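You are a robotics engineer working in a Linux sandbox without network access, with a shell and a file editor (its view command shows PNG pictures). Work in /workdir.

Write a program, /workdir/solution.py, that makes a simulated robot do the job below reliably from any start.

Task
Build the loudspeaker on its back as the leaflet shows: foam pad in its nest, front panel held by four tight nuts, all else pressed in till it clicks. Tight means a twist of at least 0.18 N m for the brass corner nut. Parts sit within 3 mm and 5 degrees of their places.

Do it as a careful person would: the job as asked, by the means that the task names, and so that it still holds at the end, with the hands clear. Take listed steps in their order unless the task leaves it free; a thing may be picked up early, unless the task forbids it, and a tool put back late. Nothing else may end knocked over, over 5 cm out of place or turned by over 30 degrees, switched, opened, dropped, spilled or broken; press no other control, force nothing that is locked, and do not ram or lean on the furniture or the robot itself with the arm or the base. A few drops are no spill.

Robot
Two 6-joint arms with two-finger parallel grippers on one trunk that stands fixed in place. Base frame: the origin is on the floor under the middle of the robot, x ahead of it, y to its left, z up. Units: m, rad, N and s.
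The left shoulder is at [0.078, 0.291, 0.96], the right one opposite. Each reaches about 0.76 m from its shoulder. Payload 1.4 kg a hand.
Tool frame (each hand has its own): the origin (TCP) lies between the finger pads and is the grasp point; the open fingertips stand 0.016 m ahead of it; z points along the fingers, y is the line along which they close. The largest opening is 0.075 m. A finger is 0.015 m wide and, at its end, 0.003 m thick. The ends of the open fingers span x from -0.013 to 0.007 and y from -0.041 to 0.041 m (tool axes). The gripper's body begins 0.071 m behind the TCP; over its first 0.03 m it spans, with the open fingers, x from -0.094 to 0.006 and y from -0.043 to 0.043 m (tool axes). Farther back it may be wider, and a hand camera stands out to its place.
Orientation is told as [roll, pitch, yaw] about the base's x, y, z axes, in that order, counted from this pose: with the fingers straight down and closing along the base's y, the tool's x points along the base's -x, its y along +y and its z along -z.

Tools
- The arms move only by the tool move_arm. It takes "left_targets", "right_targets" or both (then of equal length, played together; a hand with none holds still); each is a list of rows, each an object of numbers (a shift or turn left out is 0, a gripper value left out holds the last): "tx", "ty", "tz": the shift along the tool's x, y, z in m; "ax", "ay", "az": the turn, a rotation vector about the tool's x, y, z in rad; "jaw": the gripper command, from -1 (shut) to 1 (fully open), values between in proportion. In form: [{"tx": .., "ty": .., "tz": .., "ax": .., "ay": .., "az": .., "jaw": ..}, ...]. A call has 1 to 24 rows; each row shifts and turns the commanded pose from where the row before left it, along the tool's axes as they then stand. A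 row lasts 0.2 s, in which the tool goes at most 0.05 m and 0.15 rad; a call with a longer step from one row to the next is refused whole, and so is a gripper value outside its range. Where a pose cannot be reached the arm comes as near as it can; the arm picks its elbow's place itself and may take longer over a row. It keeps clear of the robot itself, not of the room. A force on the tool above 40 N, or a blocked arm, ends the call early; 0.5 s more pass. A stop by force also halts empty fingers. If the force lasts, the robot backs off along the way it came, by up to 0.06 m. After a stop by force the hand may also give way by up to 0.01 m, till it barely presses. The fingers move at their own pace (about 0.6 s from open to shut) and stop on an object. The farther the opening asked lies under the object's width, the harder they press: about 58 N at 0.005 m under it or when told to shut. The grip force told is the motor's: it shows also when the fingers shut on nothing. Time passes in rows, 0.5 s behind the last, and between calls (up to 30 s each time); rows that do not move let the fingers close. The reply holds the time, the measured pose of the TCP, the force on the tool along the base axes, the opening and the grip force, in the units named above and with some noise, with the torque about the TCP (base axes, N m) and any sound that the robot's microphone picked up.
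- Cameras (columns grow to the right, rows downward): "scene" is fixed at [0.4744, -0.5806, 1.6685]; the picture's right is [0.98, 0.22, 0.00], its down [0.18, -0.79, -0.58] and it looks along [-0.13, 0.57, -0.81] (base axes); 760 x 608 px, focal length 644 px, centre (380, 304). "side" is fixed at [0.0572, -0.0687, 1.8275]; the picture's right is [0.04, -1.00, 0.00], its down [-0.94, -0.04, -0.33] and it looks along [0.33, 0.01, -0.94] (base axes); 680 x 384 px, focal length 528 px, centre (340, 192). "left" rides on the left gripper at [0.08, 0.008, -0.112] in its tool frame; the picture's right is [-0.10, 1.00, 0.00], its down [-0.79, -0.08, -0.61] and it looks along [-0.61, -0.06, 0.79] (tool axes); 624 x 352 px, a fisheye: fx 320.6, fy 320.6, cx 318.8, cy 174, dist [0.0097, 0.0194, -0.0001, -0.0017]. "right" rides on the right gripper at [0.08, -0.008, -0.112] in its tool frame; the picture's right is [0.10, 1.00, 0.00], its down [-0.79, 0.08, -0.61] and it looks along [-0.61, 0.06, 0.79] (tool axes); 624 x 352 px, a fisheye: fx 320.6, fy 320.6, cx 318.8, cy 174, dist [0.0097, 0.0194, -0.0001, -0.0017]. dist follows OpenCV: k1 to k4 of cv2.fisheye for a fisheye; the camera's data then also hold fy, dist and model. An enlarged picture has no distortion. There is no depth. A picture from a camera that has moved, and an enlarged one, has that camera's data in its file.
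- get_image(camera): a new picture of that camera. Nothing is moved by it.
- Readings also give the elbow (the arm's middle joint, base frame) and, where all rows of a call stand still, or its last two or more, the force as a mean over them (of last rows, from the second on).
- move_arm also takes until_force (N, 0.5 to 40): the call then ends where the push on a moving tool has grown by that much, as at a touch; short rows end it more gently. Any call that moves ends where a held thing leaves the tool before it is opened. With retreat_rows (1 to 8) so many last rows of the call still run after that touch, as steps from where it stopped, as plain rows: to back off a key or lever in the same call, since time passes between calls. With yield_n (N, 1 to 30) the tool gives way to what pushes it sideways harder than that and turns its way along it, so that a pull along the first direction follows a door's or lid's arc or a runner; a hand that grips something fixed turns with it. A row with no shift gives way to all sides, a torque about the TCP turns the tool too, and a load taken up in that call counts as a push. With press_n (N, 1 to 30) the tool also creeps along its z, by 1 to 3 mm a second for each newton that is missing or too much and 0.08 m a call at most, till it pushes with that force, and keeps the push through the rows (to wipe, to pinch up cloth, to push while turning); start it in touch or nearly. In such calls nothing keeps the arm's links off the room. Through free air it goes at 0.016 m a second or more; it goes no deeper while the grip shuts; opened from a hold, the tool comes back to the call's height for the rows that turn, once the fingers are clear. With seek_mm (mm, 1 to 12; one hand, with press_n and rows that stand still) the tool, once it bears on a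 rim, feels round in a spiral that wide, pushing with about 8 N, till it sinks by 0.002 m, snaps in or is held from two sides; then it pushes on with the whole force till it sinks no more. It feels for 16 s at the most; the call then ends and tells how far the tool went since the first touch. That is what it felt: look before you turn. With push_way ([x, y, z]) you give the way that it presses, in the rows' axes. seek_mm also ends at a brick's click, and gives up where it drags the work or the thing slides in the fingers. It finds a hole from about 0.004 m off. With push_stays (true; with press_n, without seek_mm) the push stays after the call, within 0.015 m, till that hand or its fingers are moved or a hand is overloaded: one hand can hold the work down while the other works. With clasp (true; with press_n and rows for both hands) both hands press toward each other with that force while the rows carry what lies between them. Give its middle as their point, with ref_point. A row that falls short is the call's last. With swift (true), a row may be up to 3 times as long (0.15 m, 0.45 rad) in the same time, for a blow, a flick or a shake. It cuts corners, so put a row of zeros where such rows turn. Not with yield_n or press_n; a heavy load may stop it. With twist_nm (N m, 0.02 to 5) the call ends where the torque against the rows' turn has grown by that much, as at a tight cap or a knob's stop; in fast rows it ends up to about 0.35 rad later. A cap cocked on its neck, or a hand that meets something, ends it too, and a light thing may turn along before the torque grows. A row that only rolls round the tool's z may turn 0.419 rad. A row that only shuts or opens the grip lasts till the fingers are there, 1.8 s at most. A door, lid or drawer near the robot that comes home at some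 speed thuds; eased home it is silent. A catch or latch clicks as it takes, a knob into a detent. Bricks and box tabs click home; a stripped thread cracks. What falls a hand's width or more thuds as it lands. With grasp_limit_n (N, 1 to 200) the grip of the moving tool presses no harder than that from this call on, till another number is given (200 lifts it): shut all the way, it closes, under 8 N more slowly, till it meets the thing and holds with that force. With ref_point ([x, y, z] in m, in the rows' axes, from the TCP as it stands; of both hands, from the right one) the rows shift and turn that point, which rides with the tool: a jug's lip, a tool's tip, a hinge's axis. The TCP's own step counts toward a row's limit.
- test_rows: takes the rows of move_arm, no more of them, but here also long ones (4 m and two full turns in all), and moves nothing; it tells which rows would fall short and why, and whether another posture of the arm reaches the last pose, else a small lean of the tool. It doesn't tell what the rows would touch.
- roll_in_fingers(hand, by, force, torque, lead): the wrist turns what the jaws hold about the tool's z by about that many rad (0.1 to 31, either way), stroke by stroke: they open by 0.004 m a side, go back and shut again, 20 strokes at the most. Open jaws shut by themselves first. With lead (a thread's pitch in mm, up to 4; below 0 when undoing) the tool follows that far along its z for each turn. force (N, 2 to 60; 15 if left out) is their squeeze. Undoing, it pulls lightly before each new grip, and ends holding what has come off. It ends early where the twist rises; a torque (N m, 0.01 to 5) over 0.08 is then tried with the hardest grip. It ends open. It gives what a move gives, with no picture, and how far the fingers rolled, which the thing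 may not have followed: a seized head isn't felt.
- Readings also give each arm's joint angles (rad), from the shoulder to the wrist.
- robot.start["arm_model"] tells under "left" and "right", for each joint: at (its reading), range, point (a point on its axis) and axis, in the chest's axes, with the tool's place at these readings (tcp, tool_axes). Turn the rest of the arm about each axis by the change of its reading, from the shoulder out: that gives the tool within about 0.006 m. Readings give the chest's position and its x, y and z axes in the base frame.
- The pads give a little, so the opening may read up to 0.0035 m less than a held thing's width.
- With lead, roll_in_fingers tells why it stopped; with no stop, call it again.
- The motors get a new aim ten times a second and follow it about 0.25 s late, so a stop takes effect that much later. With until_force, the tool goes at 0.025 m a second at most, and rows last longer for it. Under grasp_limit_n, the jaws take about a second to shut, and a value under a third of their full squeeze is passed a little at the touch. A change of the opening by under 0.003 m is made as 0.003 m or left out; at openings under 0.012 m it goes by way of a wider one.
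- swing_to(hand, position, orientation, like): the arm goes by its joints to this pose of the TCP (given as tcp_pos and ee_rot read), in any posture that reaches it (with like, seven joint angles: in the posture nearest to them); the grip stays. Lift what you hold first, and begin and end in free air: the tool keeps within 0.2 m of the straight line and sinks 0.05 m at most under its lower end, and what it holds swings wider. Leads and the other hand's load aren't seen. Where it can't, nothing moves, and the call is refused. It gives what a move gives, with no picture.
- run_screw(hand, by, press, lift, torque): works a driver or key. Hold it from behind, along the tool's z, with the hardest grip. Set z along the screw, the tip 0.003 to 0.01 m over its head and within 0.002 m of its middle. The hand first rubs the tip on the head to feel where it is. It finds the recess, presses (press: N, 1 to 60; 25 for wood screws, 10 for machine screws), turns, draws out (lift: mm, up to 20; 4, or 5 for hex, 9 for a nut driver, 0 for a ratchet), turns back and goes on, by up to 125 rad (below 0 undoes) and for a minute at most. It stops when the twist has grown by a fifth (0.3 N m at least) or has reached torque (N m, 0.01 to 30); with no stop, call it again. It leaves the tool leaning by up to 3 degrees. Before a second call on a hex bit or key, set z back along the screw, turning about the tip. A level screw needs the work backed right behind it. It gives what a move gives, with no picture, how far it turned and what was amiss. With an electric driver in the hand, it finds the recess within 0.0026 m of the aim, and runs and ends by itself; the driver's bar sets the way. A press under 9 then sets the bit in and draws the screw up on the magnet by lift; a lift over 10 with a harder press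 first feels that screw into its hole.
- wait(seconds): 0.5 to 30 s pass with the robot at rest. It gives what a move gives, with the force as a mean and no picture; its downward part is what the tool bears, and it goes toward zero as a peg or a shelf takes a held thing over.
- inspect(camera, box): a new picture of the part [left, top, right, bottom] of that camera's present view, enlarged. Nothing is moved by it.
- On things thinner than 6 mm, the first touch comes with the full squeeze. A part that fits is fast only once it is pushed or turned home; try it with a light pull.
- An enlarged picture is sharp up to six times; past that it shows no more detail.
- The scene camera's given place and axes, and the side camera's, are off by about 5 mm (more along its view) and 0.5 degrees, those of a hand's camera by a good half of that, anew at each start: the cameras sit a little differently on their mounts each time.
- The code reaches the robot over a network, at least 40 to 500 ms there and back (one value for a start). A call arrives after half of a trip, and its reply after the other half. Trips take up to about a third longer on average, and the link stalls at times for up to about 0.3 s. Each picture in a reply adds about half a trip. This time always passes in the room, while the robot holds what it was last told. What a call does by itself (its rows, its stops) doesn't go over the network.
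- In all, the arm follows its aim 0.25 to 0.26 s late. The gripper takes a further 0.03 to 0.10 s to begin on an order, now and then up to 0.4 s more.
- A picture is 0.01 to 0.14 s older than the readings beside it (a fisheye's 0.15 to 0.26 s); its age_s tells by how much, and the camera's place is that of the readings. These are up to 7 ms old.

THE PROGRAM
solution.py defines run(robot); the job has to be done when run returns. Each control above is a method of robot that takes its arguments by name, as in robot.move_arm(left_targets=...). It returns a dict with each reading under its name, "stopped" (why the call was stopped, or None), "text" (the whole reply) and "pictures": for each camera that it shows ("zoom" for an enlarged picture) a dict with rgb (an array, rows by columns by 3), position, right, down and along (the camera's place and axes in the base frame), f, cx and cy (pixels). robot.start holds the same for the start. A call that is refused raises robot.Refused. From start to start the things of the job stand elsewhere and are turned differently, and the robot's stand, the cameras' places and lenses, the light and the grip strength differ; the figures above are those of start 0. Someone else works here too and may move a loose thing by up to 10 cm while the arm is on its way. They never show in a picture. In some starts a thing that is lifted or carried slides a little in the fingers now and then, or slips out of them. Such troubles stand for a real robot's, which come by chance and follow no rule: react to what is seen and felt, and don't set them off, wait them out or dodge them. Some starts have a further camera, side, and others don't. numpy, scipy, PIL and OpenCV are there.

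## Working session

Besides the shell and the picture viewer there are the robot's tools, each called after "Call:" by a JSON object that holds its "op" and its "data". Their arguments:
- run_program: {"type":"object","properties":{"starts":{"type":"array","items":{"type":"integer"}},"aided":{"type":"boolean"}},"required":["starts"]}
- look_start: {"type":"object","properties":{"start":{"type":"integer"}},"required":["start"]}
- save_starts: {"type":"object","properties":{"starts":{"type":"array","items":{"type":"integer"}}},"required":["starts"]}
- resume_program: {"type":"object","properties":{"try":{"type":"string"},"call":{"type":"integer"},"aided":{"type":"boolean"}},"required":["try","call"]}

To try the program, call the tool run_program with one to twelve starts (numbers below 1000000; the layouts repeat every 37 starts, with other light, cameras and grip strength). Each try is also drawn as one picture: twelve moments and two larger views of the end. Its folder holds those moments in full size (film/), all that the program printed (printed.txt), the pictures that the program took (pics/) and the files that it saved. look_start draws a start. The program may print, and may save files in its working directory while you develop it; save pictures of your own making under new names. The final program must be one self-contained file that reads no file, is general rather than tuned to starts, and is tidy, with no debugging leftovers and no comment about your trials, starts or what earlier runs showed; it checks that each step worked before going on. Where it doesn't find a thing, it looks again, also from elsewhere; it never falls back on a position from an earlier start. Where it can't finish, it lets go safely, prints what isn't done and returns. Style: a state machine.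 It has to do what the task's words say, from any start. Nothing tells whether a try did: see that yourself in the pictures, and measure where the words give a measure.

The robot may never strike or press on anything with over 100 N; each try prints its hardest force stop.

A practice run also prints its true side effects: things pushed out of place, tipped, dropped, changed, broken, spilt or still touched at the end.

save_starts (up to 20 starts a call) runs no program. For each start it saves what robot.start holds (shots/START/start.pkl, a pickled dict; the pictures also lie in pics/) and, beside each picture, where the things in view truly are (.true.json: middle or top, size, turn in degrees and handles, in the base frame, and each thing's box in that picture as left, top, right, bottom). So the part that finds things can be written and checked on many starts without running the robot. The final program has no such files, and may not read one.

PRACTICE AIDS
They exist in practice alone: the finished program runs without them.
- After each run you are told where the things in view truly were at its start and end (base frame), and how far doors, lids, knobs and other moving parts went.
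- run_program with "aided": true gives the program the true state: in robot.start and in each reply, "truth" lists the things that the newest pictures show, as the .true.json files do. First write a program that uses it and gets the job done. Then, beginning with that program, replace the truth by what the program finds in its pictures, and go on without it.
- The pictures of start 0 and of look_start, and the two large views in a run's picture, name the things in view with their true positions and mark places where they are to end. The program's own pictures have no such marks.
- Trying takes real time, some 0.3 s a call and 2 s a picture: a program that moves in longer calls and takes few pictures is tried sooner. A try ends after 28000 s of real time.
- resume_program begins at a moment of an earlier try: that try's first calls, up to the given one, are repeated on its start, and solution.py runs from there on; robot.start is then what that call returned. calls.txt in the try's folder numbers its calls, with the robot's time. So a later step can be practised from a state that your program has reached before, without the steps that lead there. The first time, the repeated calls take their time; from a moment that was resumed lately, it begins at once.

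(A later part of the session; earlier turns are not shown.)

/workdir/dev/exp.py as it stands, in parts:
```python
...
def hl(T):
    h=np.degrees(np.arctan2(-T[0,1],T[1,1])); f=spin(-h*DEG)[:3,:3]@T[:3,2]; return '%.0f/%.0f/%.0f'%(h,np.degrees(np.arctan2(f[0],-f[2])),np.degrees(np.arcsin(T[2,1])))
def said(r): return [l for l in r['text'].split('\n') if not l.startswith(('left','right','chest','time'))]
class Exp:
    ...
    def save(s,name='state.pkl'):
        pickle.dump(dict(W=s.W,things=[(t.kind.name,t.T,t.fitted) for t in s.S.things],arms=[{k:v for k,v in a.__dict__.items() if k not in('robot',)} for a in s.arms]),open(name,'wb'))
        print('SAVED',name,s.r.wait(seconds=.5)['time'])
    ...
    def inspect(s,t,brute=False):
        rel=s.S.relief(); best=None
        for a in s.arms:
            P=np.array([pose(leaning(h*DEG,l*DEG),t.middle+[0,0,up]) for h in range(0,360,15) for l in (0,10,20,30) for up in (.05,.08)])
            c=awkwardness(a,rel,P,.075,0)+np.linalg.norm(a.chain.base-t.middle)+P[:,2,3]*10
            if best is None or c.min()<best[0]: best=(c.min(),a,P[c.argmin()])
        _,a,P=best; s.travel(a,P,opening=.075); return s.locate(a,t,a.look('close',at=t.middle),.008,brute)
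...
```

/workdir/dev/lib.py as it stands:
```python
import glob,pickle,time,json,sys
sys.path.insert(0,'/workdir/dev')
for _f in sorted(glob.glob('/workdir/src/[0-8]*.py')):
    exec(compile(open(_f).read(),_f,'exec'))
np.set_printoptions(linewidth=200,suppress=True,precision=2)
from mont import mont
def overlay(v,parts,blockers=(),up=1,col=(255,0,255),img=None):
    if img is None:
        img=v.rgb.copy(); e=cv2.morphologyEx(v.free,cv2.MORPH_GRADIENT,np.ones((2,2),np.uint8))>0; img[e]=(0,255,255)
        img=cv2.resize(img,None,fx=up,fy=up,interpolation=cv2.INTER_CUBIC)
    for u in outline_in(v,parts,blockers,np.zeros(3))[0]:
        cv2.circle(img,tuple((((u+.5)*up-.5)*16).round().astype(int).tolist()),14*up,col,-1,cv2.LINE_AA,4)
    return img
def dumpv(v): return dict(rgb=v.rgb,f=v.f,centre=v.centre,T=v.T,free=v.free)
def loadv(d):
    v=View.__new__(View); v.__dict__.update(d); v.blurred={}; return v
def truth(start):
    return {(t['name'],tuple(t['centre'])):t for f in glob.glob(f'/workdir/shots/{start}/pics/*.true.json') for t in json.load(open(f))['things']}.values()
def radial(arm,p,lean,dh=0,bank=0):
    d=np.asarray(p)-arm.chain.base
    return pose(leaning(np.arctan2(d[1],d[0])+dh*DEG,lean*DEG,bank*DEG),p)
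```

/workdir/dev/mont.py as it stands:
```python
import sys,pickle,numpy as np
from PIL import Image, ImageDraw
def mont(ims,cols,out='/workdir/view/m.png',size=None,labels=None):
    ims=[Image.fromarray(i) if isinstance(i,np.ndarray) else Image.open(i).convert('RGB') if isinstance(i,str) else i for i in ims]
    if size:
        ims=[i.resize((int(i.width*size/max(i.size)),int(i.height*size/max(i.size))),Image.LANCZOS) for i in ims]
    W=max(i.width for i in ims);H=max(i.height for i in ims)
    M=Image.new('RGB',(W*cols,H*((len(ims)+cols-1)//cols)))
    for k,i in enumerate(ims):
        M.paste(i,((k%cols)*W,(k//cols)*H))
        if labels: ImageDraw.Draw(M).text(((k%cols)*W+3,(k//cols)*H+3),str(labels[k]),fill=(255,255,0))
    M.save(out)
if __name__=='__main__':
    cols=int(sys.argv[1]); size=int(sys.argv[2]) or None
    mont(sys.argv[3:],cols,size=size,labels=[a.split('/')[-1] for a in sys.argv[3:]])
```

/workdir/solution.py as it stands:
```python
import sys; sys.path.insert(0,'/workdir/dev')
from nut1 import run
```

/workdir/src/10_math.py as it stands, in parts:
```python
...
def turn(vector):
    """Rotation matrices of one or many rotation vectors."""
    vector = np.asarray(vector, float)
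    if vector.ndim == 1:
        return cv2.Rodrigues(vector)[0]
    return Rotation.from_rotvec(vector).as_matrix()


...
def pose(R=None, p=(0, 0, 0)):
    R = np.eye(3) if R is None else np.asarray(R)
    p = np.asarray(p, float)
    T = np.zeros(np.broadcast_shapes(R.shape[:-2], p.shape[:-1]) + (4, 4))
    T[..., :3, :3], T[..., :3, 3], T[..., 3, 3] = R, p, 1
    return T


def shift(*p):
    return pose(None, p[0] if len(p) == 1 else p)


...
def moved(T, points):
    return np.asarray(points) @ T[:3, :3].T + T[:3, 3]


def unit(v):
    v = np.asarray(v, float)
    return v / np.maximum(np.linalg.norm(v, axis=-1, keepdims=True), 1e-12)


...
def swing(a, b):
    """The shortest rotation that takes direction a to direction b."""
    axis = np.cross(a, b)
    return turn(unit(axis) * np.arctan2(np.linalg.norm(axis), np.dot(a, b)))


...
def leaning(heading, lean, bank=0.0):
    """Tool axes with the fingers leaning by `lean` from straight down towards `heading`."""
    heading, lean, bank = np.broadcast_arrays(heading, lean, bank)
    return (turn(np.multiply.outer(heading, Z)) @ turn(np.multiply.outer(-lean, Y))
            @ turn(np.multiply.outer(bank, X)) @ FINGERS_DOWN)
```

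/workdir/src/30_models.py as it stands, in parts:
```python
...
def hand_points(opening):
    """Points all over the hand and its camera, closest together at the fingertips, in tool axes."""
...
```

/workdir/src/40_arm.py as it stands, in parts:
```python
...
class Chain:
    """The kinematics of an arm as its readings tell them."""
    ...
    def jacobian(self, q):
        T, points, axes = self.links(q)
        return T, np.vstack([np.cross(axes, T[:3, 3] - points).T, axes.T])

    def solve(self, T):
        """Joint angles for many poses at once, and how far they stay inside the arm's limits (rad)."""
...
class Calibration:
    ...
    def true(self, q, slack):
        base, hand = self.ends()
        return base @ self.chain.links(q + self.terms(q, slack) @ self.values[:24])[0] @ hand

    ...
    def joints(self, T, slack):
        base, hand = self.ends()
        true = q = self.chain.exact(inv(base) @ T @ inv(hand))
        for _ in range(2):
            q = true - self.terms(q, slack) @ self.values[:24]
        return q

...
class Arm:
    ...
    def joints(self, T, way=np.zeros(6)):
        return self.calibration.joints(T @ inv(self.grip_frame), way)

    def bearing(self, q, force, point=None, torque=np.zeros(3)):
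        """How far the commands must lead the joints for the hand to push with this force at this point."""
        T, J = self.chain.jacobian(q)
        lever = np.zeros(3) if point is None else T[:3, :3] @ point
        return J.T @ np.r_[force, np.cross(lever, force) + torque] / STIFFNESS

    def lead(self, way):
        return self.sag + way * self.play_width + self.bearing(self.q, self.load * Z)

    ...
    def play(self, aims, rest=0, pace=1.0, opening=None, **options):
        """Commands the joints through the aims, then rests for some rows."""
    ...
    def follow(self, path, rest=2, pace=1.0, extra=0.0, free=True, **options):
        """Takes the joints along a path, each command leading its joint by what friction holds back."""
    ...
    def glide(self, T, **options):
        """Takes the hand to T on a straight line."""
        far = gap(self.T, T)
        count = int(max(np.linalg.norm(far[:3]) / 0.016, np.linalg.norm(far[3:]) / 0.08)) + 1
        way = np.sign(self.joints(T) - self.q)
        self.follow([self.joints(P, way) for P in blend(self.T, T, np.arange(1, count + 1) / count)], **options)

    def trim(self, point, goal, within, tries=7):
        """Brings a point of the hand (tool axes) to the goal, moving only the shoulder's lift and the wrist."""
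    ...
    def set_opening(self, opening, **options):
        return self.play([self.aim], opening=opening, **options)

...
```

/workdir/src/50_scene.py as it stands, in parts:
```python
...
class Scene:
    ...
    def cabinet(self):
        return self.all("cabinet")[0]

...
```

Call:
{"op": "resume_program", "data": {"try": "017_start2", "call": 211, "aided": true}}

```text
start 2: the program crashed; ended at 602 s after 99 calls; force stops 0; side effects: spk baffle is still touched; spk nut0 is still touched; picture: runs/021_start2/film.png
truly, at the start (base frame, m): yellow foam pad middle [0.533, 0.358, 0.784], turned 113.0 degrees; cream front panel middle [0.476, 0.222, 0.789], turned -90.0 degrees; green crossover board middle [0.328, 0.375, 0.785], turned 123.0 degrees; blue capacitor middle [0.45, 0.416, 0.779], turned -21.0 degrees; brass corner nut middle [0.371, -0.086, 0.776], turned -90.0 degrees; brass corner nut middle [0.371, -0.144, 0.776], turned -90.0 degrees; brass corner nut middle [0.371, -0.202, 0.776], turned -90.0 degrees; brass corner nut middle [0.371, -0.26, 0.776], turned -90.0 degrees; woofer middle [0.556, -0.116, 0.803], turned -90.0 degrees; silver trim ring middle [0.556, -0.256, 0.775], turned -90.0 degrees; tweeter middle [0.411, -0.111, 0.786], turned -163.0 degrees; grey port tube middle [0.398, -0.329, 0.783], turned -10.0 degrees; grey port tube middle [0.452, -0.324, 0.785], turned -117.0 degrees; speaker cabinet middle [0.476, 0.044, 0.823], turned -90.0 degrees; speaker work board middle [0.476, 0.044, 0.773], turned -90.0 degrees
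truly, at the end (base frame, m): yellow foam pad middle [0.43, 0.045, 0.794], turned 90.0 degrees; cream front panel middle [0.475, 0.045, 0.86], turned -91.0 degrees; green crossover board middle [0.528, 0.045, 0.795], turned -90.0 degrees; blue capacitor middle [0.527, 0.026, 0.801], turned 150.0 degrees; brass corner nut middle [0.378, -0.011, 0.87], turned 33.0 degrees; brass corner nut middle [0.371, -0.144, 0.776], turned -90.0 degrees; brass corner nut middle [0.371, -0.202, 0.776], turned -90.0 degrees; brass corner nut middle [0.371, -0.26, 0.776], turned -90.0 degrees; woofer middle [0.556, -0.116, 0.803], turned -90.0 degrees; silver trim ring middle [0.556, -0.256, 0.775], turned -90.0 degrees; tweeter middle [0.413, -0.11, 0.786], turned -168.0 degrees; grey port tube middle [0.399, -0.329, 0.783], turned -10.0 degrees; grey port tube middle [0.448, -0.321, 0.784], turned 168.0 degrees; speaker cabinet middle [0.476, 0.045, 0.823], turned -90.0 degrees; speaker work board middle [0.476, 0.044, 0.773], turned -90.0 degrees; loudspeaker leaflet middle [0.728, -0.05, 0.893], turned -90.0 degrees
-4.18  5.98 -0.76] [0.3 1.5 2. ] 0.03 lag 15 0.0224 14.5 [] 463.9 [([0.379, -0.012, 0.874], 116.0)]
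ret 111/-2/-0 [ 2.88 -5.61 -0.01] [1.3 2.8 0.8] -0.04 lag -22 0.0403 0.1 [] 471.9 
fwd -58/-1/0 [-3.78  6.08 -0.57] [1.6 2.6 1.8] 0.04 lag 10 0.022 11.7 [] 480.8 [([0.379, -0.011, 0.873], -47.0)]
ret 112/-2/-0 [ 2.45 -6.77 -0.14] [2.6 1.1 0.8] -0.01 lag -25 0.0399 0.1 [] 489.4 
fwd -57/-1/1 [-4.67  7.2  -0.55] [0.9 1.7 0.7] 0.03 lag 10 0.021 10.3 [] 498.6 [([0.379, -0.011, 0.873], 146.0)]
ret 112/-2/-0 [ 2.38 -6.97 -0.01] [ 1.7  2.  -0.1] 0.0 lag -23 0.0399 0.1 [] 507.2 
fwd -57/-1/1 [-4.66  7.3  -0.35] [0.4 1.  0.9] 0.07 lag 9 0.0217 11.4 [] 516.2 [([0.379, -0.011, 0.872], -27.0)]
ret 113/-2/-0 [ 1.68 -5.25 -0.08] [2.  2.1 1.1] 0.02 lag -23 0.0395 0.0 [] 524.3 
fwd -56/-1/1 [-4.25  6.82 -0.5 ] [1.1 2.4 0.2] 0.09 lag 9 0.0224 14.9 [] 533.3 [([0.379, -0.011, 0.872], 164.0)]
ret 113/-2/-0 [ 1.49 -5.71 -0.15] [3.4 2.3 0.4] -0.04 lag -24 0.0403 0.1 [] 542.1 
fwd -56/-1/1 [-4.35  6.18 -0.42] [0.7 2.1 1.5] 0.01 lag 9 0.022 11.6 [] 551.0 [([0.379, -0.011, 0.871], 0.0)]
ret 114/-1/-0 [ 2.13 -4.86 -0.3 ] [3.4 1.9 0. ] -0.01 lag -26 0.0399 0.1 [] 559.7 
fwd -56/-1/1 [-4.54  6.89 -0.32] [2.3 1.9 2.5] 0.03 lag 3 0.021 9.5 [] 569.0 [([0.379, -0.011, 0.871], -168.0)]
ret 114/-2/-0 [ 0.32 -4.43  0.19] [3.1 2.  0.2] -0.01 lag -28 0.0399 0.0 [] 577.1 
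fwd -55/-0/1 [-2.94  4.19 -0.53] [2.3 1.8 1.3] 0.12 lag 15 0.022 13.9 [] 586.1 [([0.379, -0.011, 0.87], 36.0)]
ret 115/-2/-0 [ 0.05 -3.13  0.21] [ 3.2  2.7 -0.1] -0.01 lag -29 0.0403 0.0 [] 594.9 
Traceback (most recent call last):
  File "/workdir/dev/nut1.py", line 29, in run
    twirl(-170,1.5,z-.0005); show('fwd')
    ~~~~~^^^^^^^^^^^^^^^^^^
  File "/workdir/dev/nut1.py", line 11, in twirl
    a.follow([a.joints(T) for T in Ts],extra=a.bearing(a.q,-Z*push),free=False,**kw)
    ~~~~~~~~^^^^^^^^^^^^^^^^^^^^^^^^^^^^^^^^^^^^^^^^^^^^^^^^^^^^^^^^^^^^^^^^^^^^^^^^
  File "/workdir/src/40_arm.py", line 244, in follow
    self.play(aims, rest, pace, **options)
    ~~~~~~~~~^^^^^^^^^^^^^^^^^^^^^^^^^^^^^
  File "/workdir/src/40_arm.py", line 225, in play
    raise Stopped(reply["stopped"] or reply["text"])
lib.Stopped: stopped in row 19 (right hand): the held thing left the tool; the commanded pose is now the measured one
```

```bash
cd /workdir; d=$(ls -d runs/* | tail -1); echo $d; cut -c1-200 $d/printed.txt | head -48; ls -l --time-style=full-iso $d/{solution.py,printed.txt} | cut -c24-100
```

```text
runs/021_start2
back 109/-0/0 [ 1.1  -1.6  14.72] [2.8 2.7 0.2] 0.0 lag -18 0.0199 51.7 [] 362.7 
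trim 109/0/1 [-0.3  -0.33 13.85] [-0.7 -0.8 -0.6] 0.01 lag -3 0.0199 52.0 [] 365.9 
rub [1.15 1.18] 109/0/1 [1.15 1.38 8.93] [-1.2 -2.5  0.4] -0.02 lag -8 0.0199 52.1 [] 367.4 
in 109/0/1 [1.15 1.38 8.93] [-1.2 -2.5  0.4] -0.02 lag -8 0.0199 52.1 [] 367.4 [([0.379, -0.012, 0.878], 41.0)]
fwd -60/-0/-0 [-0.94  0.83  6.17] [0.4 0.3 2.2] 0.07 lag 24 0.0199 52.4 [] 374.6 [([0.379, -0.012, 0.876], -128.0)]
ret 109/-1/0 [ 1.2  -1.71  4.54] [2.7 2.7 0.2] -0.03 lag -17 0.0403 0.1 [] 383.2 
fwd -60/-0/-0 [-2.49  3.39  3.13] [1.7 2.3 0.8] 0.02 lag 20 0.0217 12.4 [] 392.4 [([0.379, -0.012, 0.876], 63.0)]
ret 110/-0/-0 [ 1.97 -1.89  1.34] [2.3 1.5 0.7] 0.0 lag -17 0.0399 0.0 [] 401.0 
fwd -59/-1/-0 [-2.49  3.67  0.66] [0.7 1.4 1. ] 0.05 lag 14 0.022 12.8 [] 410.3 [([0.379, -0.012, 0.875], -105.0)]
ret 110/-1/-0 [ 1.98 -3.45  0.1 ] [ 2.2  2.7 -0.2] 0.0 lag -20 0.0403 0.0 [] 418.9 
fwd -59/-1/0 [-2.47  3.57 -0.6 ] [2.2 0.8 2.4] 0.07 lag 18 0.021 14.6 [] 428.6 [([0.379, -0.012, 0.875], 98.0)]
ret 110/-2/-0 [ 2.53 -6.5   0.13] [3.3 1.9 0. ] -0.06 lag -23 0.0399 0.1 [] 437.2 
fwd -58/-1/0 [-4.09  6.44 -0.44] [1.2 2.6 1.9] 0.06 lag 11 0.0213 11.2 [] 446.1 [([0.379, -0.012, 0.874], -75.0)]
ret 111/-1/-0 [ 3.26 -5.4  -0.13] [2.6 2.5 0.8] -0.02 lag -19 0.0395 0.0 [] 455.0 
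fwd -58/-1/0 [-4.18  5.98 -0.76] [0.3 1.5 2. ] 0.03 lag 15 0.0224 14.5 [] 463.9 [([0.379, -0.012, 0.874], 116.0)]
ret 111/-2/-0 [ 2.88 -5.61 -0.01] [1.3 2.8 0.8] -0.04 lag -22 0.0403 0.1 [] 471.9 
fwd -58/-1/0 [-3.78  6.08 -0.57] [1.6 2.6 1.8] 0.04 lag 10 0.022 11.7 [] 480.8 [([0.379, -0.011, 0.873], -47.0)]
ret 112/-2/-0 [ 2.45 -6.77 -0.14] [2.6 1.1 0.8] -0.01 lag -25 0.0399 0.1 [] 489.4 
fwd -57/-1/1 [-4.67  7.2  -0.55] [0.9 1.7 0.7] 0.03 lag 10 0.021 10.3 [] 498.6 [([0.379, -0.011, 0.873], 146.0)]
ret 112/-2/-0 [ 2.38 -6.97 -0.01] [ 1.7  2.  -0.1] 0.0 lag -23 0.0399 0.1 [] 507.2 
fwd -57/-1/1 [-4.66  7.3  -0.35] [0.4 1.  0.9] 0.07 lag 9 0.0217 11.4 [] 516.2 [([0.379, -0.011, 0.872], -27.0)]
ret 113/-2/-0 [ 1.68 -5.25 -0.08] [2.  2.1 1.1] 0.02 lag -23 0.0395 0.0 [] 524.3 
fwd -56/-1/1 [-4.25  6.82 -0.5 ] [1.1 2.4 0.2] 0.09 lag 9 0.0224 14.9 [] 533.3 [([0.379, -0.011, 0.872], 164.0)]
ret 113/-2/-0 [ 1.49 -5.71 -0.15] [3.4 2.3 0.4] -0.04 lag -24 0.0403 0.1 [] 542.1 
fwd -56/-1/1 [-4.35  6.18 -0.42] [0.7 2.1 1.5] 0.01 lag 9 0.022 11.6 [] 551.0 [([0.379, -0.011, 0.871], 0.0)]
ret 114/-1/-0 [ 2.13 -4.86 -0.3 ] [3.4 1.9 0. ] -0.01 lag -26 0.0399 0.1 [] 559.7 
fwd -56/-1/1 [-4.54  6.89 -0.32] [2.3 1.9 2.5] 0.03 lag 3 0.021 9.5 [] 569.0 [([0.379, -0.011, 0.871], -168.0)]
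ret 114/-2/-0 [ 0.32 -4.43  0.19] [3.1 2.  0.2] -0.01 lag -28 0.0399 0.0 [] 577.1 
fwd -55/-0/1 [-2.94  4.19 -0.53] [2.3 1.8 1.3] 0.12 lag 15 0.022 13.9 [] 586.1 [([0.379, -0.011, 0.87], 36.0)]
ret 115/-2/-0 [ 0.05 -3.13  0.21] [ 3.2  2.7 -0.1] -0.01 lag -29 0.0403 0.0 [] 594.9 
Traceback (most recent call last):
  File "/workdir/dev/nut1.py", line 29, in run
    twirl(-170,1.5,z-.0005); show('fwd')
    ~~~~~^^^^^^^^^^^^^^^^^^
  File "/workdir/dev/nut1.py", line 11, in twirl
    a.follow([a.joints(T) for T in Ts],extra=a.bearing(a.q,-Z*push),free=False,**kw)
    ~~~~~~~~^^^^^^^^^^^^^^^^^^^^^^^^^^^^^^^^^^^^^^^^^^^^^^^^^^^^^^^^^^^^^^^^^^^^^^^^
  File "/workdir/src/40_arm.py", line 244, in follow
    self.play(aims, rest, pace, **options)
    ~~~~~~~~~^^^^^^^^^^^^^^^^^^^^^^^^^^^^^
  File "/workdir/src/40_arm.py", line 225, in play
    raise Stopped(reply["stopped"] or reply["text"])
lib.Stopped: stopped in row 19 (right hand): the held thing left the tool; the commanded pose is now the measured one
t 3869 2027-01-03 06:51:53.204554153 +0000 runs/021_start2/printed.txt
t   67 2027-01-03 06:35:59.632921276 +0000 runs/021_start2/solution.py
```

```bash
cd /workdir
cat > dev/nut1.py <<'E'
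from exp import *
def run(robot):
    e=Exp(robot,'/workdir/runs/017_start2/s5.pkl'); i,side,H=pickle.load(open('/workdir/runs/017_start2/held.pkl','rb')); a=e.R
    ref=moved(e.S.cabinet.T,[-.097,-.057,.093])+[.0012,.0008,0]; tip=H[:3,3]+[.0021,0,-.003]
    def show(tag,look=True,p=None):
        print(tag,hl(a.T),(moved(a.T,tip if p is None else p)-ref)*1000,a.force,a.reply['right_ft_torque'][2],'lag %.0f'%((a.aim-a.q)[5]*1000),a.opening,a.squeeze,said(a.reply),a.reply['time'],end=' ')
        print([(x['centre'],x['yaw']) for x in robot.inspect(camera=a.side,box=[220,110,420,310]).get('truth',[]) if ('nut' in x['name']) and x['centre'][2]>.8] if look else '')
    def twirl(ang,push,z=None,**kw):
        T0=a.T; now=moved(T0,tip); n=int(abs(ang)/7.5)+1; cc=np.r_[ref[:2],now[2] if z is None else ref[2]+z]; R0=swing(T0[:3,2],-Z)@T0[:3,:3]
        Ts=[pose(R,cc-R@tip) for R in turn(np.outer(np.arange(1,n+1)/n*ang*DEG,Z))@R0]
        a.follow([a.joints(T) for T in Ts],extra=a.bearing(a.q,-Z*push),free=False,**kw)
    def JJ(p):
        J=a.chain.jacobian(a.q)[1]; return (J[:3]+np.cross(J[3:].T,a.T[:3,:3]@p).T)[:,[1,3,4]]
    a.glide(shift(0,0,.008)@a.T); twirl(120,0,.018); show('back',0)
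    a.trim(tip,ref+[0,0,.0145],.0006,3); show('trim',0)
    for k in range(25):
        now=moved(a.T,tip); 
        if now[2]-ref[2]<.0095: break
        d=ref-now; d[2]=0; d=d+unit(d)*.0012+np.r_[RNG.normal(size=2)*.0003,0]; J=JJ(tip)
        step=np.zeros(6); step[[1,3,4]]=np.linalg.solve(J,d); step[1]=0
        way=np.sign(step); way[1]=np.sign(-J[2,0])
        base=a.q+a.lead(way)+a.bearing(a.q,-Z*2.0,tip)
        fr=a.bearing(a.q,unit(d)*.8,tip); 
        a.play([base+fr*.5-way*a.play_width*[0,0,0,.3,.3,0],base+fr+step/2,base+fr+step],rest=1); show('rub %s'%(d[:2]*1000),0)
    twirl(-45,3); show('fwd')
    a.play([a.q+a.lead(np.zeros(6))],opening=.04); a.glide(shift(0,0,.025)@a.T); a.set_opening(0); show('up')
    edge=np.array([.0064,0,.016])
    def crank(lean,push,R,halves,r0=.0075):
        Rm=leaning(45*DEG,lean*DEG); top=ref+[0,0,.017]
        a.glide(pose(Rm,top+[r0,0,.015]-Rm@edge)); a.glide(pose(Rm,top+[r0,0,.002]-Rm@edge)); a.trim(edge,top+[r0,0,.002],.001,2); show('over',0,edge)
        a.follow([a.q+np.array([0,.004,0,0,0,0])*np.sign(-JJ(edge)[2,0])],extra=a.bearing(a.q,-Z*push,edge),free=False,pace=.3); show('on',1,edge)
        th=0
        for k in range(halves):
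            q0=a.q.copy(); now=moved(a.T,edge); J=JJ(edge); aims=[]
            for i in range(6):
                th-=np.pi/6; u=np.array([np.cos(th),np.sin(th),0]); v=np.cross(u,Z)
                d=np.r_[ref[:2],now[2]]+R*u-now; step=np.zeros(6); step[[1,3,4]]=np.linalg.solve(J,d)
                vel=np.zeros(6); vel[[1,3,4]]=np.linalg.solve(J,v); way=np.tanh(vel*np.r_[0,np.linalg.norm(J[:,0]),0,.2,.2,0]*4)
                aims.append(q0+step+a.lead(way)+a.bearing(q0,-Z*push+v*.5,edge))
            a.play(aims); show('crank',1,edge)
        a.play([a.q+a.lead(np.zeros(6))]); a.glide(shift(0,0,.015)@a.T)
    crank(10,5,.0075,6); crank(30,5,.0075,6); crank(20,7,.009,6)
    Rm=leaning(45*DEG,0)
    a.set_opening(.04); a.glide(pose(Rm,ref+[0,0,.02]-Rm@tip)); a.glide(pose(Rm,ref+[0,0,.003]-Rm@tip)); show('down'); e.save('s6.pkl')
E
```

```text
(no output)
```

Call:
{"op": "resume_program", "data": {"try": "017_start2", "call": 211, "aided": true}}

```text
start 2: the program ran to its end; ended at 460 s after 77 calls; force stops 0; side effects: none; picture: runs/022_start2/film.png
truly, at the start (base frame, m): yellow foam pad middle [0.533, 0.358, 0.784], turned 113.0 degrees; cream front panel middle [0.476, 0.222, 0.789], turned -90.0 degrees; green crossover board middle [0.328, 0.375, 0.785], turned 123.0 degrees; blue capacitor middle [0.45, 0.416, 0.779], turned -21.0 degrees; brass corner nut middle [0.371, -0.086, 0.776], turned -90.0 degrees; brass corner nut middle [0.371, -0.144, 0.776], turned -90.0 degrees; brass corner nut middle [0.371, -0.202, 0.776], turned -90.0 degrees; brass corner nut middle [0.371, -0.26, 0.776], turned -90.0 degrees; woofer middle [0.556, -0.116, 0.803], turned -90.0 degrees; silver trim ring middle [0.556, -0.256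, 0.775], turned -90.0 degrees; tweeter middle [0.411, -0.111, 0.786], turned -163.0 degrees; grey port tube middle [0.398, -0.329, 0.783], turned -10.0 degrees; grey port tube middle [0.452, -0.324, 0.785], turned -117.0 degrees; speaker cabinet middle [0.476, 0.044, 0.823], turned -90.0 degrees; speaker work board middle [0.476, 0.044, 0.773], turned -90.0 degrees
truly, at the end (base frame, m): yellow foam pad middle [0.43, 0.043, 0.794], turned 90.0 degrees; cream front panel middle [0.476, 0.045, 0.86], turned -90.0 degrees; green crossover board middle [0.528, 0.045, 0.795], turned -90.0 degrees; brass corner nut middle [0.379, -0.012, 0.876], turned -53.0 degrees; brass corner nut middle [0.371, -0.144, 0.776], turned -90.0 degrees; brass corner nut middle [0.371, -0.202, 0.776], turned -90.0 degrees; brass corner nut middle [0.371, -0.26, 0.776], turned -90.0 degrees; woofer middle [0.556, -0.116, 0.803], turned -90.0 degrees; silver trim ring middle [0.556, -0.256, 0.775], turned -90.0 degrees; tweeter middle [0.413, -0.11, 0.786], turned -168.0 degrees; grey port tube middle [0.398, -0.329, 0.783], turned -10.0 degrees; grey port tube middle [0.448, -0.321, 0.784], turned 168.0 degrees; speaker cabinet middle [0.476, 0.045, 0.823], turned -90.0 degrees; speaker work board middle [0.476, 0.044, 0.773], turned -90.0 degrees; loudspeaker leaflet middle [0.728, -0.05, 0.893], turned -90.0 degrees
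9, -0.013, 0.876], -53.0)]
crank 45/10/0 [ 9.19 -1.56 19.82] [-1.4  0.   3.7] 0.0 lag -3 0.0 38.6 [] 388.7 [([0.379, -0.013, 0.876], -53.0)]
crank 45/10/1 [ 8.18 -0.72 19.95] [ 1.6 -1.1  4.4] 0.0 lag -1 0.0 38.7 [] 391.0 [([0.379, -0.013, 0.876], -53.0)]
crank 44/10/1 [ 9.12 -1.59 19.9 ] [-1.8  1.2  3.9] 0.01 lag -5 0.0 38.2 [] 393.4 [([0.379, -0.013, 0.876], -53.0)]
crank 45/10/1 [ 7.95 -0.69 19.93] [ 0.6 -2.1  4. ] -0.02 lag 1 0.0 38.6 [] 395.7 [([0.379, -0.013, 0.876], -53.0)]
crank 44/10/1 [ 8.66 -1.54 19.58] [-1.2 -1.   3. ] 0.0 lag -5 0.0 38.6 [] 398.0 [([0.379, -0.012, 0.876], -53.0)]
over 45/30/-0 [ 6.64 -0.82 19.89] [-0.8 -1.   3.6] -0.03 lag -4 0.0 39.2 [] 407.9 
on 45/29/-0 [ 6.2  -1.14 19.05] [-0.3 -0.3  5.8] 0.02 lag -1 0.0 38.6 [] 409.9 [([0.379, -0.012, 0.876], -53.0)]
crank 45/29/0 [ 4.84  0.23 19.32] [ 0.9 -1.5  4.9] -0.02 lag 0 0.0 38.5 [] 412.2 [([0.379, -0.012, 0.876], -53.0)]
crank 45/29/-0 [ 6.12 -0.68 19.59] [-0.3  0.9  3.8] -0.01 lag -3 0.0 38.8 [] 414.6 [([0.379, -0.012, 0.876], -53.0)]
crank 45/29/0 [ 4.95 -0.08 19.32] [ 1.2 -1.8  4.1] -0.05 lag -1 0.0 38.2 [] 416.9 [([0.379, -0.012, 0.876], -53.0)]
crank 45/29/-0 [ 5.91 -0.87 19.58] [1.  2.1 4.2] -0.01 lag -4 0.0 38.6 [] 419.2 [([0.379, -0.012, 0.876], -53.0)]
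crank 45/29/0 [ 4.83  0.04 19.22] [ 1.5 -1.5  4.8] -0.01 lag -1 0.0 38.7 [] 421.6 [([0.379, -0.012, 0.876], -53.0)]
crank 45/29/-0 [ 5.8  -0.87 19.58] [1.6 0.9 3.8] 0.0 lag -4 0.0 39.0 [] 423.9 [([0.379, -0.012, 0.876], -53.0)]
over 45/20/-0 [ 6.2   0.23 20.23] [1.2 0.6 2.9] 0.01 lag -2 0.0 39.0 [] 433.4 
on 45/20/-0 [ 5.47 -0.49 19.03] [-0.8  0.   8.5] 0.03 lag 1 0.0 38.6 [] 435.4 [([0.379, -0.012, 0.876], -53.0)]
crank 45/20/-0 [ 4.83  0.1  19.4 ] [-0.4 -2.3  7. ] 0.01 lag -1 0.0 38.3 [] 437.7 [([0.379, -0.012, 0.876], -53.0)]
crank 45/20/-0 [ 5.9  -0.69 19.65] [0.3 1.7 6.2] 0.0 lag -4 0.0 38.6 [] 440.1 [([0.379, -0.012, 0.876], -53.0)]
crank 45/20/-0 [ 4.83  0.2  19.2 ] [ 0.2 -2.6  7. ] -0.04 lag -1 0.0 38.7 [] 442.4 [([0.379, -0.012, 0.876], -53.0)]
crank 45/20/-1 [ 6.11 -1.01 19.46] [0.  0.7 6.4] 0.0 lag -3 0.0 38.5 [] 444.7 [([0.379, -0.012, 0.876], -53.0)]
crank 45/20/-0 [ 4.94  0.2  19.4 ] [ 0.1 -1.8  6.9] -0.05 lag -1 0.0 38.3 [] 447.1 [([0.379, -0.012, 0.876], -53.0)]
crank 45/20/-0 [ 6.1  -0.8  19.56] [-0.2  0.4  6.2] 0.02 lag -5 0.0 38.2 [] 449.4 [([0.379, -0.012, 0.876], -53.0)]
down 45/1/-0 [2.72 1.41 6.07] [ 1.9  2.8 -0.3] -0.03 lag -18 0.0399 0.0 [] 458.0 [([0.379, -0.012, 0.876], -53.0)]
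SAVED s6.pkl 459.6
```

```bash
cd /workdir; d=$(ls -d runs/* | tail -1); echo $d; cut -c1-200 $d/printed.txt | head -18; ls -l --time-style=full-iso $d/{solution.py,printed.txt} | cut -c24-100
```

```text
runs/022_start2
back 59/-0/-0 [ 1.89 -1.62 15.95] [3.3 2.6 0.7] 0.02 lag -17 0.0199 51.9 [] 360.8 
trim 59/-1/1 [-0.86 -0.62 11.74] [-0.7 -2.  -0.7] 0.03 lag -3 0.0199 51.7 [] 365.6 
rub [1.88 1.27] 59/-1/1 [1.06 0.23 7.38] [-2.1 -0.6  1.4] 0.01 lag -5 0.0203 52.0 [] 367.2 
fwd 15/-0/-0 [-0.02  0.18  6.41] [3.1 1.1 4.2] 0.02 lag 21 0.0199 51.7 [] 370.0 [([0.379, -0.013, 0.876], -53.0)]
up 14/0/-0 [ 0.67  1.97 32.61] [-3.5 -2.9 -1.3] 0.03 lag 7 0.0 38.7 [] 374.2 [([0.379, -0.013, 0.876], -53.0)]
over 45/10/-0 [ 8.48 -1.39 19.45] [-1.4 -1.  -0.3] 0.02 lag -1 0.0 38.7 [] 382.2 
on 45/10/-0 [ 8.95 -1.61 19.45] [-0.7 -1.1  6.5] 0.0 lag -3 0.0 38.2 [] 384.0 [([0.379, -0.013, 0.876], -53.0)]
crank 45/10/0 [ 8.05 -0.89 19.98] [ 1.1 -1.9  4.3] -0.01 lag 1 0.0 38.8 [] 386.4 [([0.379, -0.013, 0.876], -53.0)]
crank 45/10/0 [ 9.19 -1.56 19.82] [-1.4  0.   3.7] 0.0 lag -3 0.0 38.6 [] 388.7 [([0.379, -0.013, 0.876], -53.0)]
crank 45/10/1 [ 8.18 -0.72 19.95] [ 1.6 -1.1  4.4] 0.0 lag -1 0.0 38.7 [] 391.0 [([0.379, -0.013, 0.876], -53.0)]
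crank 44/10/1 [ 9.12 -1.59 19.9 ] [-1.8  1.2  3.9] 0.01 lag -5 0.0 38.2 [] 393.4 [([0.379, -0.013, 0.876], -53.0)]
crank 45/10/1 [ 7.95 -0.69 19.93] [ 0.6 -2.1  4. ] -0.02 lag 1 0.0 38.6 [] 395.7 [([0.379, -0.013, 0.876], -53.0)]
crank 44/10/1 [ 8.66 -1.54 19.58] [-1.2 -1.   3. ] 0.0 lag -5 0.0 38.6 [] 398.0 [([0.379, -0.012, 0.876], -53.0)]
over 45/30/-0 [ 6.64 -0.82 19.89] [-0.8 -1.   3.6] -0.03 lag -4 0.0 39.2 [] 407.9 
on 45/29/-0 [ 6.2  -1.14 19.05] [-0.3 -0.3  5.8] 0.02 lag -1 0.0 38.6 [] 409.9 [([0.379, -0.012, 0.876], -53.0)]
crank 45/29/0 [ 4.84  0.23 19.32] [ 0.9 -1.5  4.9] -0.02 lag 0 0.0 38.5 [] 412.2 [([0.379, -0.012, 0.876], -53.0)]
crank 45/29/-0 [ 6.12 -0.68 19.59] [-0.3  0.9  3.8] -0.01 lag -3 0.0 38.8 [] 414.6 [([0.379, -0.012, 0.876], -53.0)]
crank 45/29/0 [ 4.95 -0.08 19.32] [ 1.2 -1.8  4.1] -0.05 lag -1 0.0 38.2 [] 416.9 [([0.379, -0.012, 0.876], -53.0)]
t 3266 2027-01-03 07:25:23.812638957 +0000 runs/022_start2/printed.txt
t   67 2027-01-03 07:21:47.649423709 +0000 runs/022_start2/solution.py
```

```bash
cd /workdir && cat > dev/t3.py <<'E'
from lib import *
st=pickle.load(open('/workdir/shots/2/start.pkl','rb'))
ch=Chain(st,'right'); print(ch.base,ch.shoulder,ch.lengths,ch.wrist_in_tool,np.degrees(ch.range))
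pts=hand_points(.04); tip=np.array([0,0,.011])
for d in (.40,.45,.50,.53,.55,.57,.585,.60,.62,.635):
    c=np.r_[ch.base[:2]+[d,0],.8635+.008]; out=[]
    for bmax in (0,10):
      best=(0,)
      for lean in range(0,50,5):
        hs=np.arange(-130,131,5); ok=np.zeros(len(hs),bool)
        for b in np.linspace(-bmax,bmax,5):
            R=leaning(hs*DEG,lean*DEG,b*DEG); T=pose(R,c-R@tip); room=ch.solve(T)[1]
            low=(T[:,2,:3]@pts[pts[:,2]<-.02].T).min(1)+T[:,2,3]-.8635
            ok|=(room>.06)&(low>.004)
        run=max(len(x) for x in ''.join('01'[int(o)] for o in ok).split('0'))
        if run*5-5>best[0]: best=(run*5-5,lean)
      out.append(best)
    print(d,out)
E
python3 dev/t3.py; python3 - <<'E'
import json,glob
xs=[]
for s in range(20):
    for f in glob.glob(f'/workdir/shots/{s}/pics/*scene.true.json'):
        xs+=[tuple(t['centre'][:2]) for t in json.load(open(f))['things'] if 'cabinet' in t['name']]
print(sorted(xs))
E
```

```text
[ 0.06 -0.3   0.92] [ 0.08 -0.3   0.96] [np.float64(0.26399035967246975), np.float64(0.25226224449964757), np.float64(0.07390685251736548)] [-0.04  0.   -0.17] [[-148.  173.]
 [ -88.  118.]
 [   2.  175.]
 [ -88.   88.]
 [   2.  178.]
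 [-118.  118.]]
0.4 [(240, 0), (240, 0)]
0.45 [(230, 0), (240, 0)]
0.5 [(170, 15), (230, 10)]
0.53 [(150, 45), (200, 20)]
0.55 [(130, 40), (170, 30)]
0.57 [(120, 45), (150, 35)]
0.585 [(110, 45), (140, 40)]
0.6 [(100, 45), (130, 45)]
0.62 [(80, 45), (110, 45)]
0.635 [(60, 45), (100, 45)]
[(0.326, 0.044), (0.376, -0.106), (0.376, -0.006), (0.376, -0.006), (0.376, 0.044), (0.426, -0.106), (0.426, -0.006), (0.426, -0.006), (0.426, 0.044), (0.426, 0.044), (0.426, 0.094), (0.476, -0.056), (0.476, -0.006), (0.476, -0.006), (0.476, -0.006), (0.476, 0.044), (0.476, 0.044), (0.476, 0.044), (0.526, 0.044), (0.526, 0.044)]
```

```bash
cd /workdir && ls runs/022_start2/pics/*zoom.png | tail -24 | tr '\n' ' '; python3 - <<'E'
import cv2,glob,numpy as np
fs=sorted(glob.glob('runs/022_start2/pics/*zoom.png'))
ims=[cv2.resize(cv2.imread(f),(400,400),interpolation=cv2.INTER_AREA) for f in [fs[i] for i in (-24,-23,-22,-15,-8,-1)]]
ims=[(255*(im/255.)**.7).astype(np.uint8) for im in ims]
cv2.imwrite('view/m.jpg',np.vstack([np.hstack(ims[i:i+3]) for i in range(0,6,3)]))
E
```

```text
runs/022_start2/pics/260_zoom.png runs/022_start2/pics/265_zoom.png runs/022_start2/pics/271_zoom.png runs/022_start2/pics/273_zoom.png runs/022_start2/pics/275_zoom.png runs/022_start2/pics/277_zoom.png runs/022_start2/pics/280_zoom.png runs/022_start2/pics/282_zoom.png runs/022_start2/pics/284_zoom.png runs/022_start2/pics/292_zoom.png runs/022_start2/pics/294_zoom.png runs/022_start2/pics/297_zoom.png runs/022_start2/pics/299_zoom.png runs/022_start2/pics/301_zoom.png runs/022_start2/pics/303_zoom.png runs/022_start2/pics/305_zoom.png runs/022_start2/pics/313_zoom.png runs/022_start2/pics/316_zoom.png runs/022_start2/pics/318_zoom.png runs/022_start2/pics/320_zoom.png runs/022_start2/pics/322_zoom.png runs/022_start2/pics/324_zoom.png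 runs/022_start2/pics/326_zoom.png runs/022_start2/pics/332_zoom.png 
```

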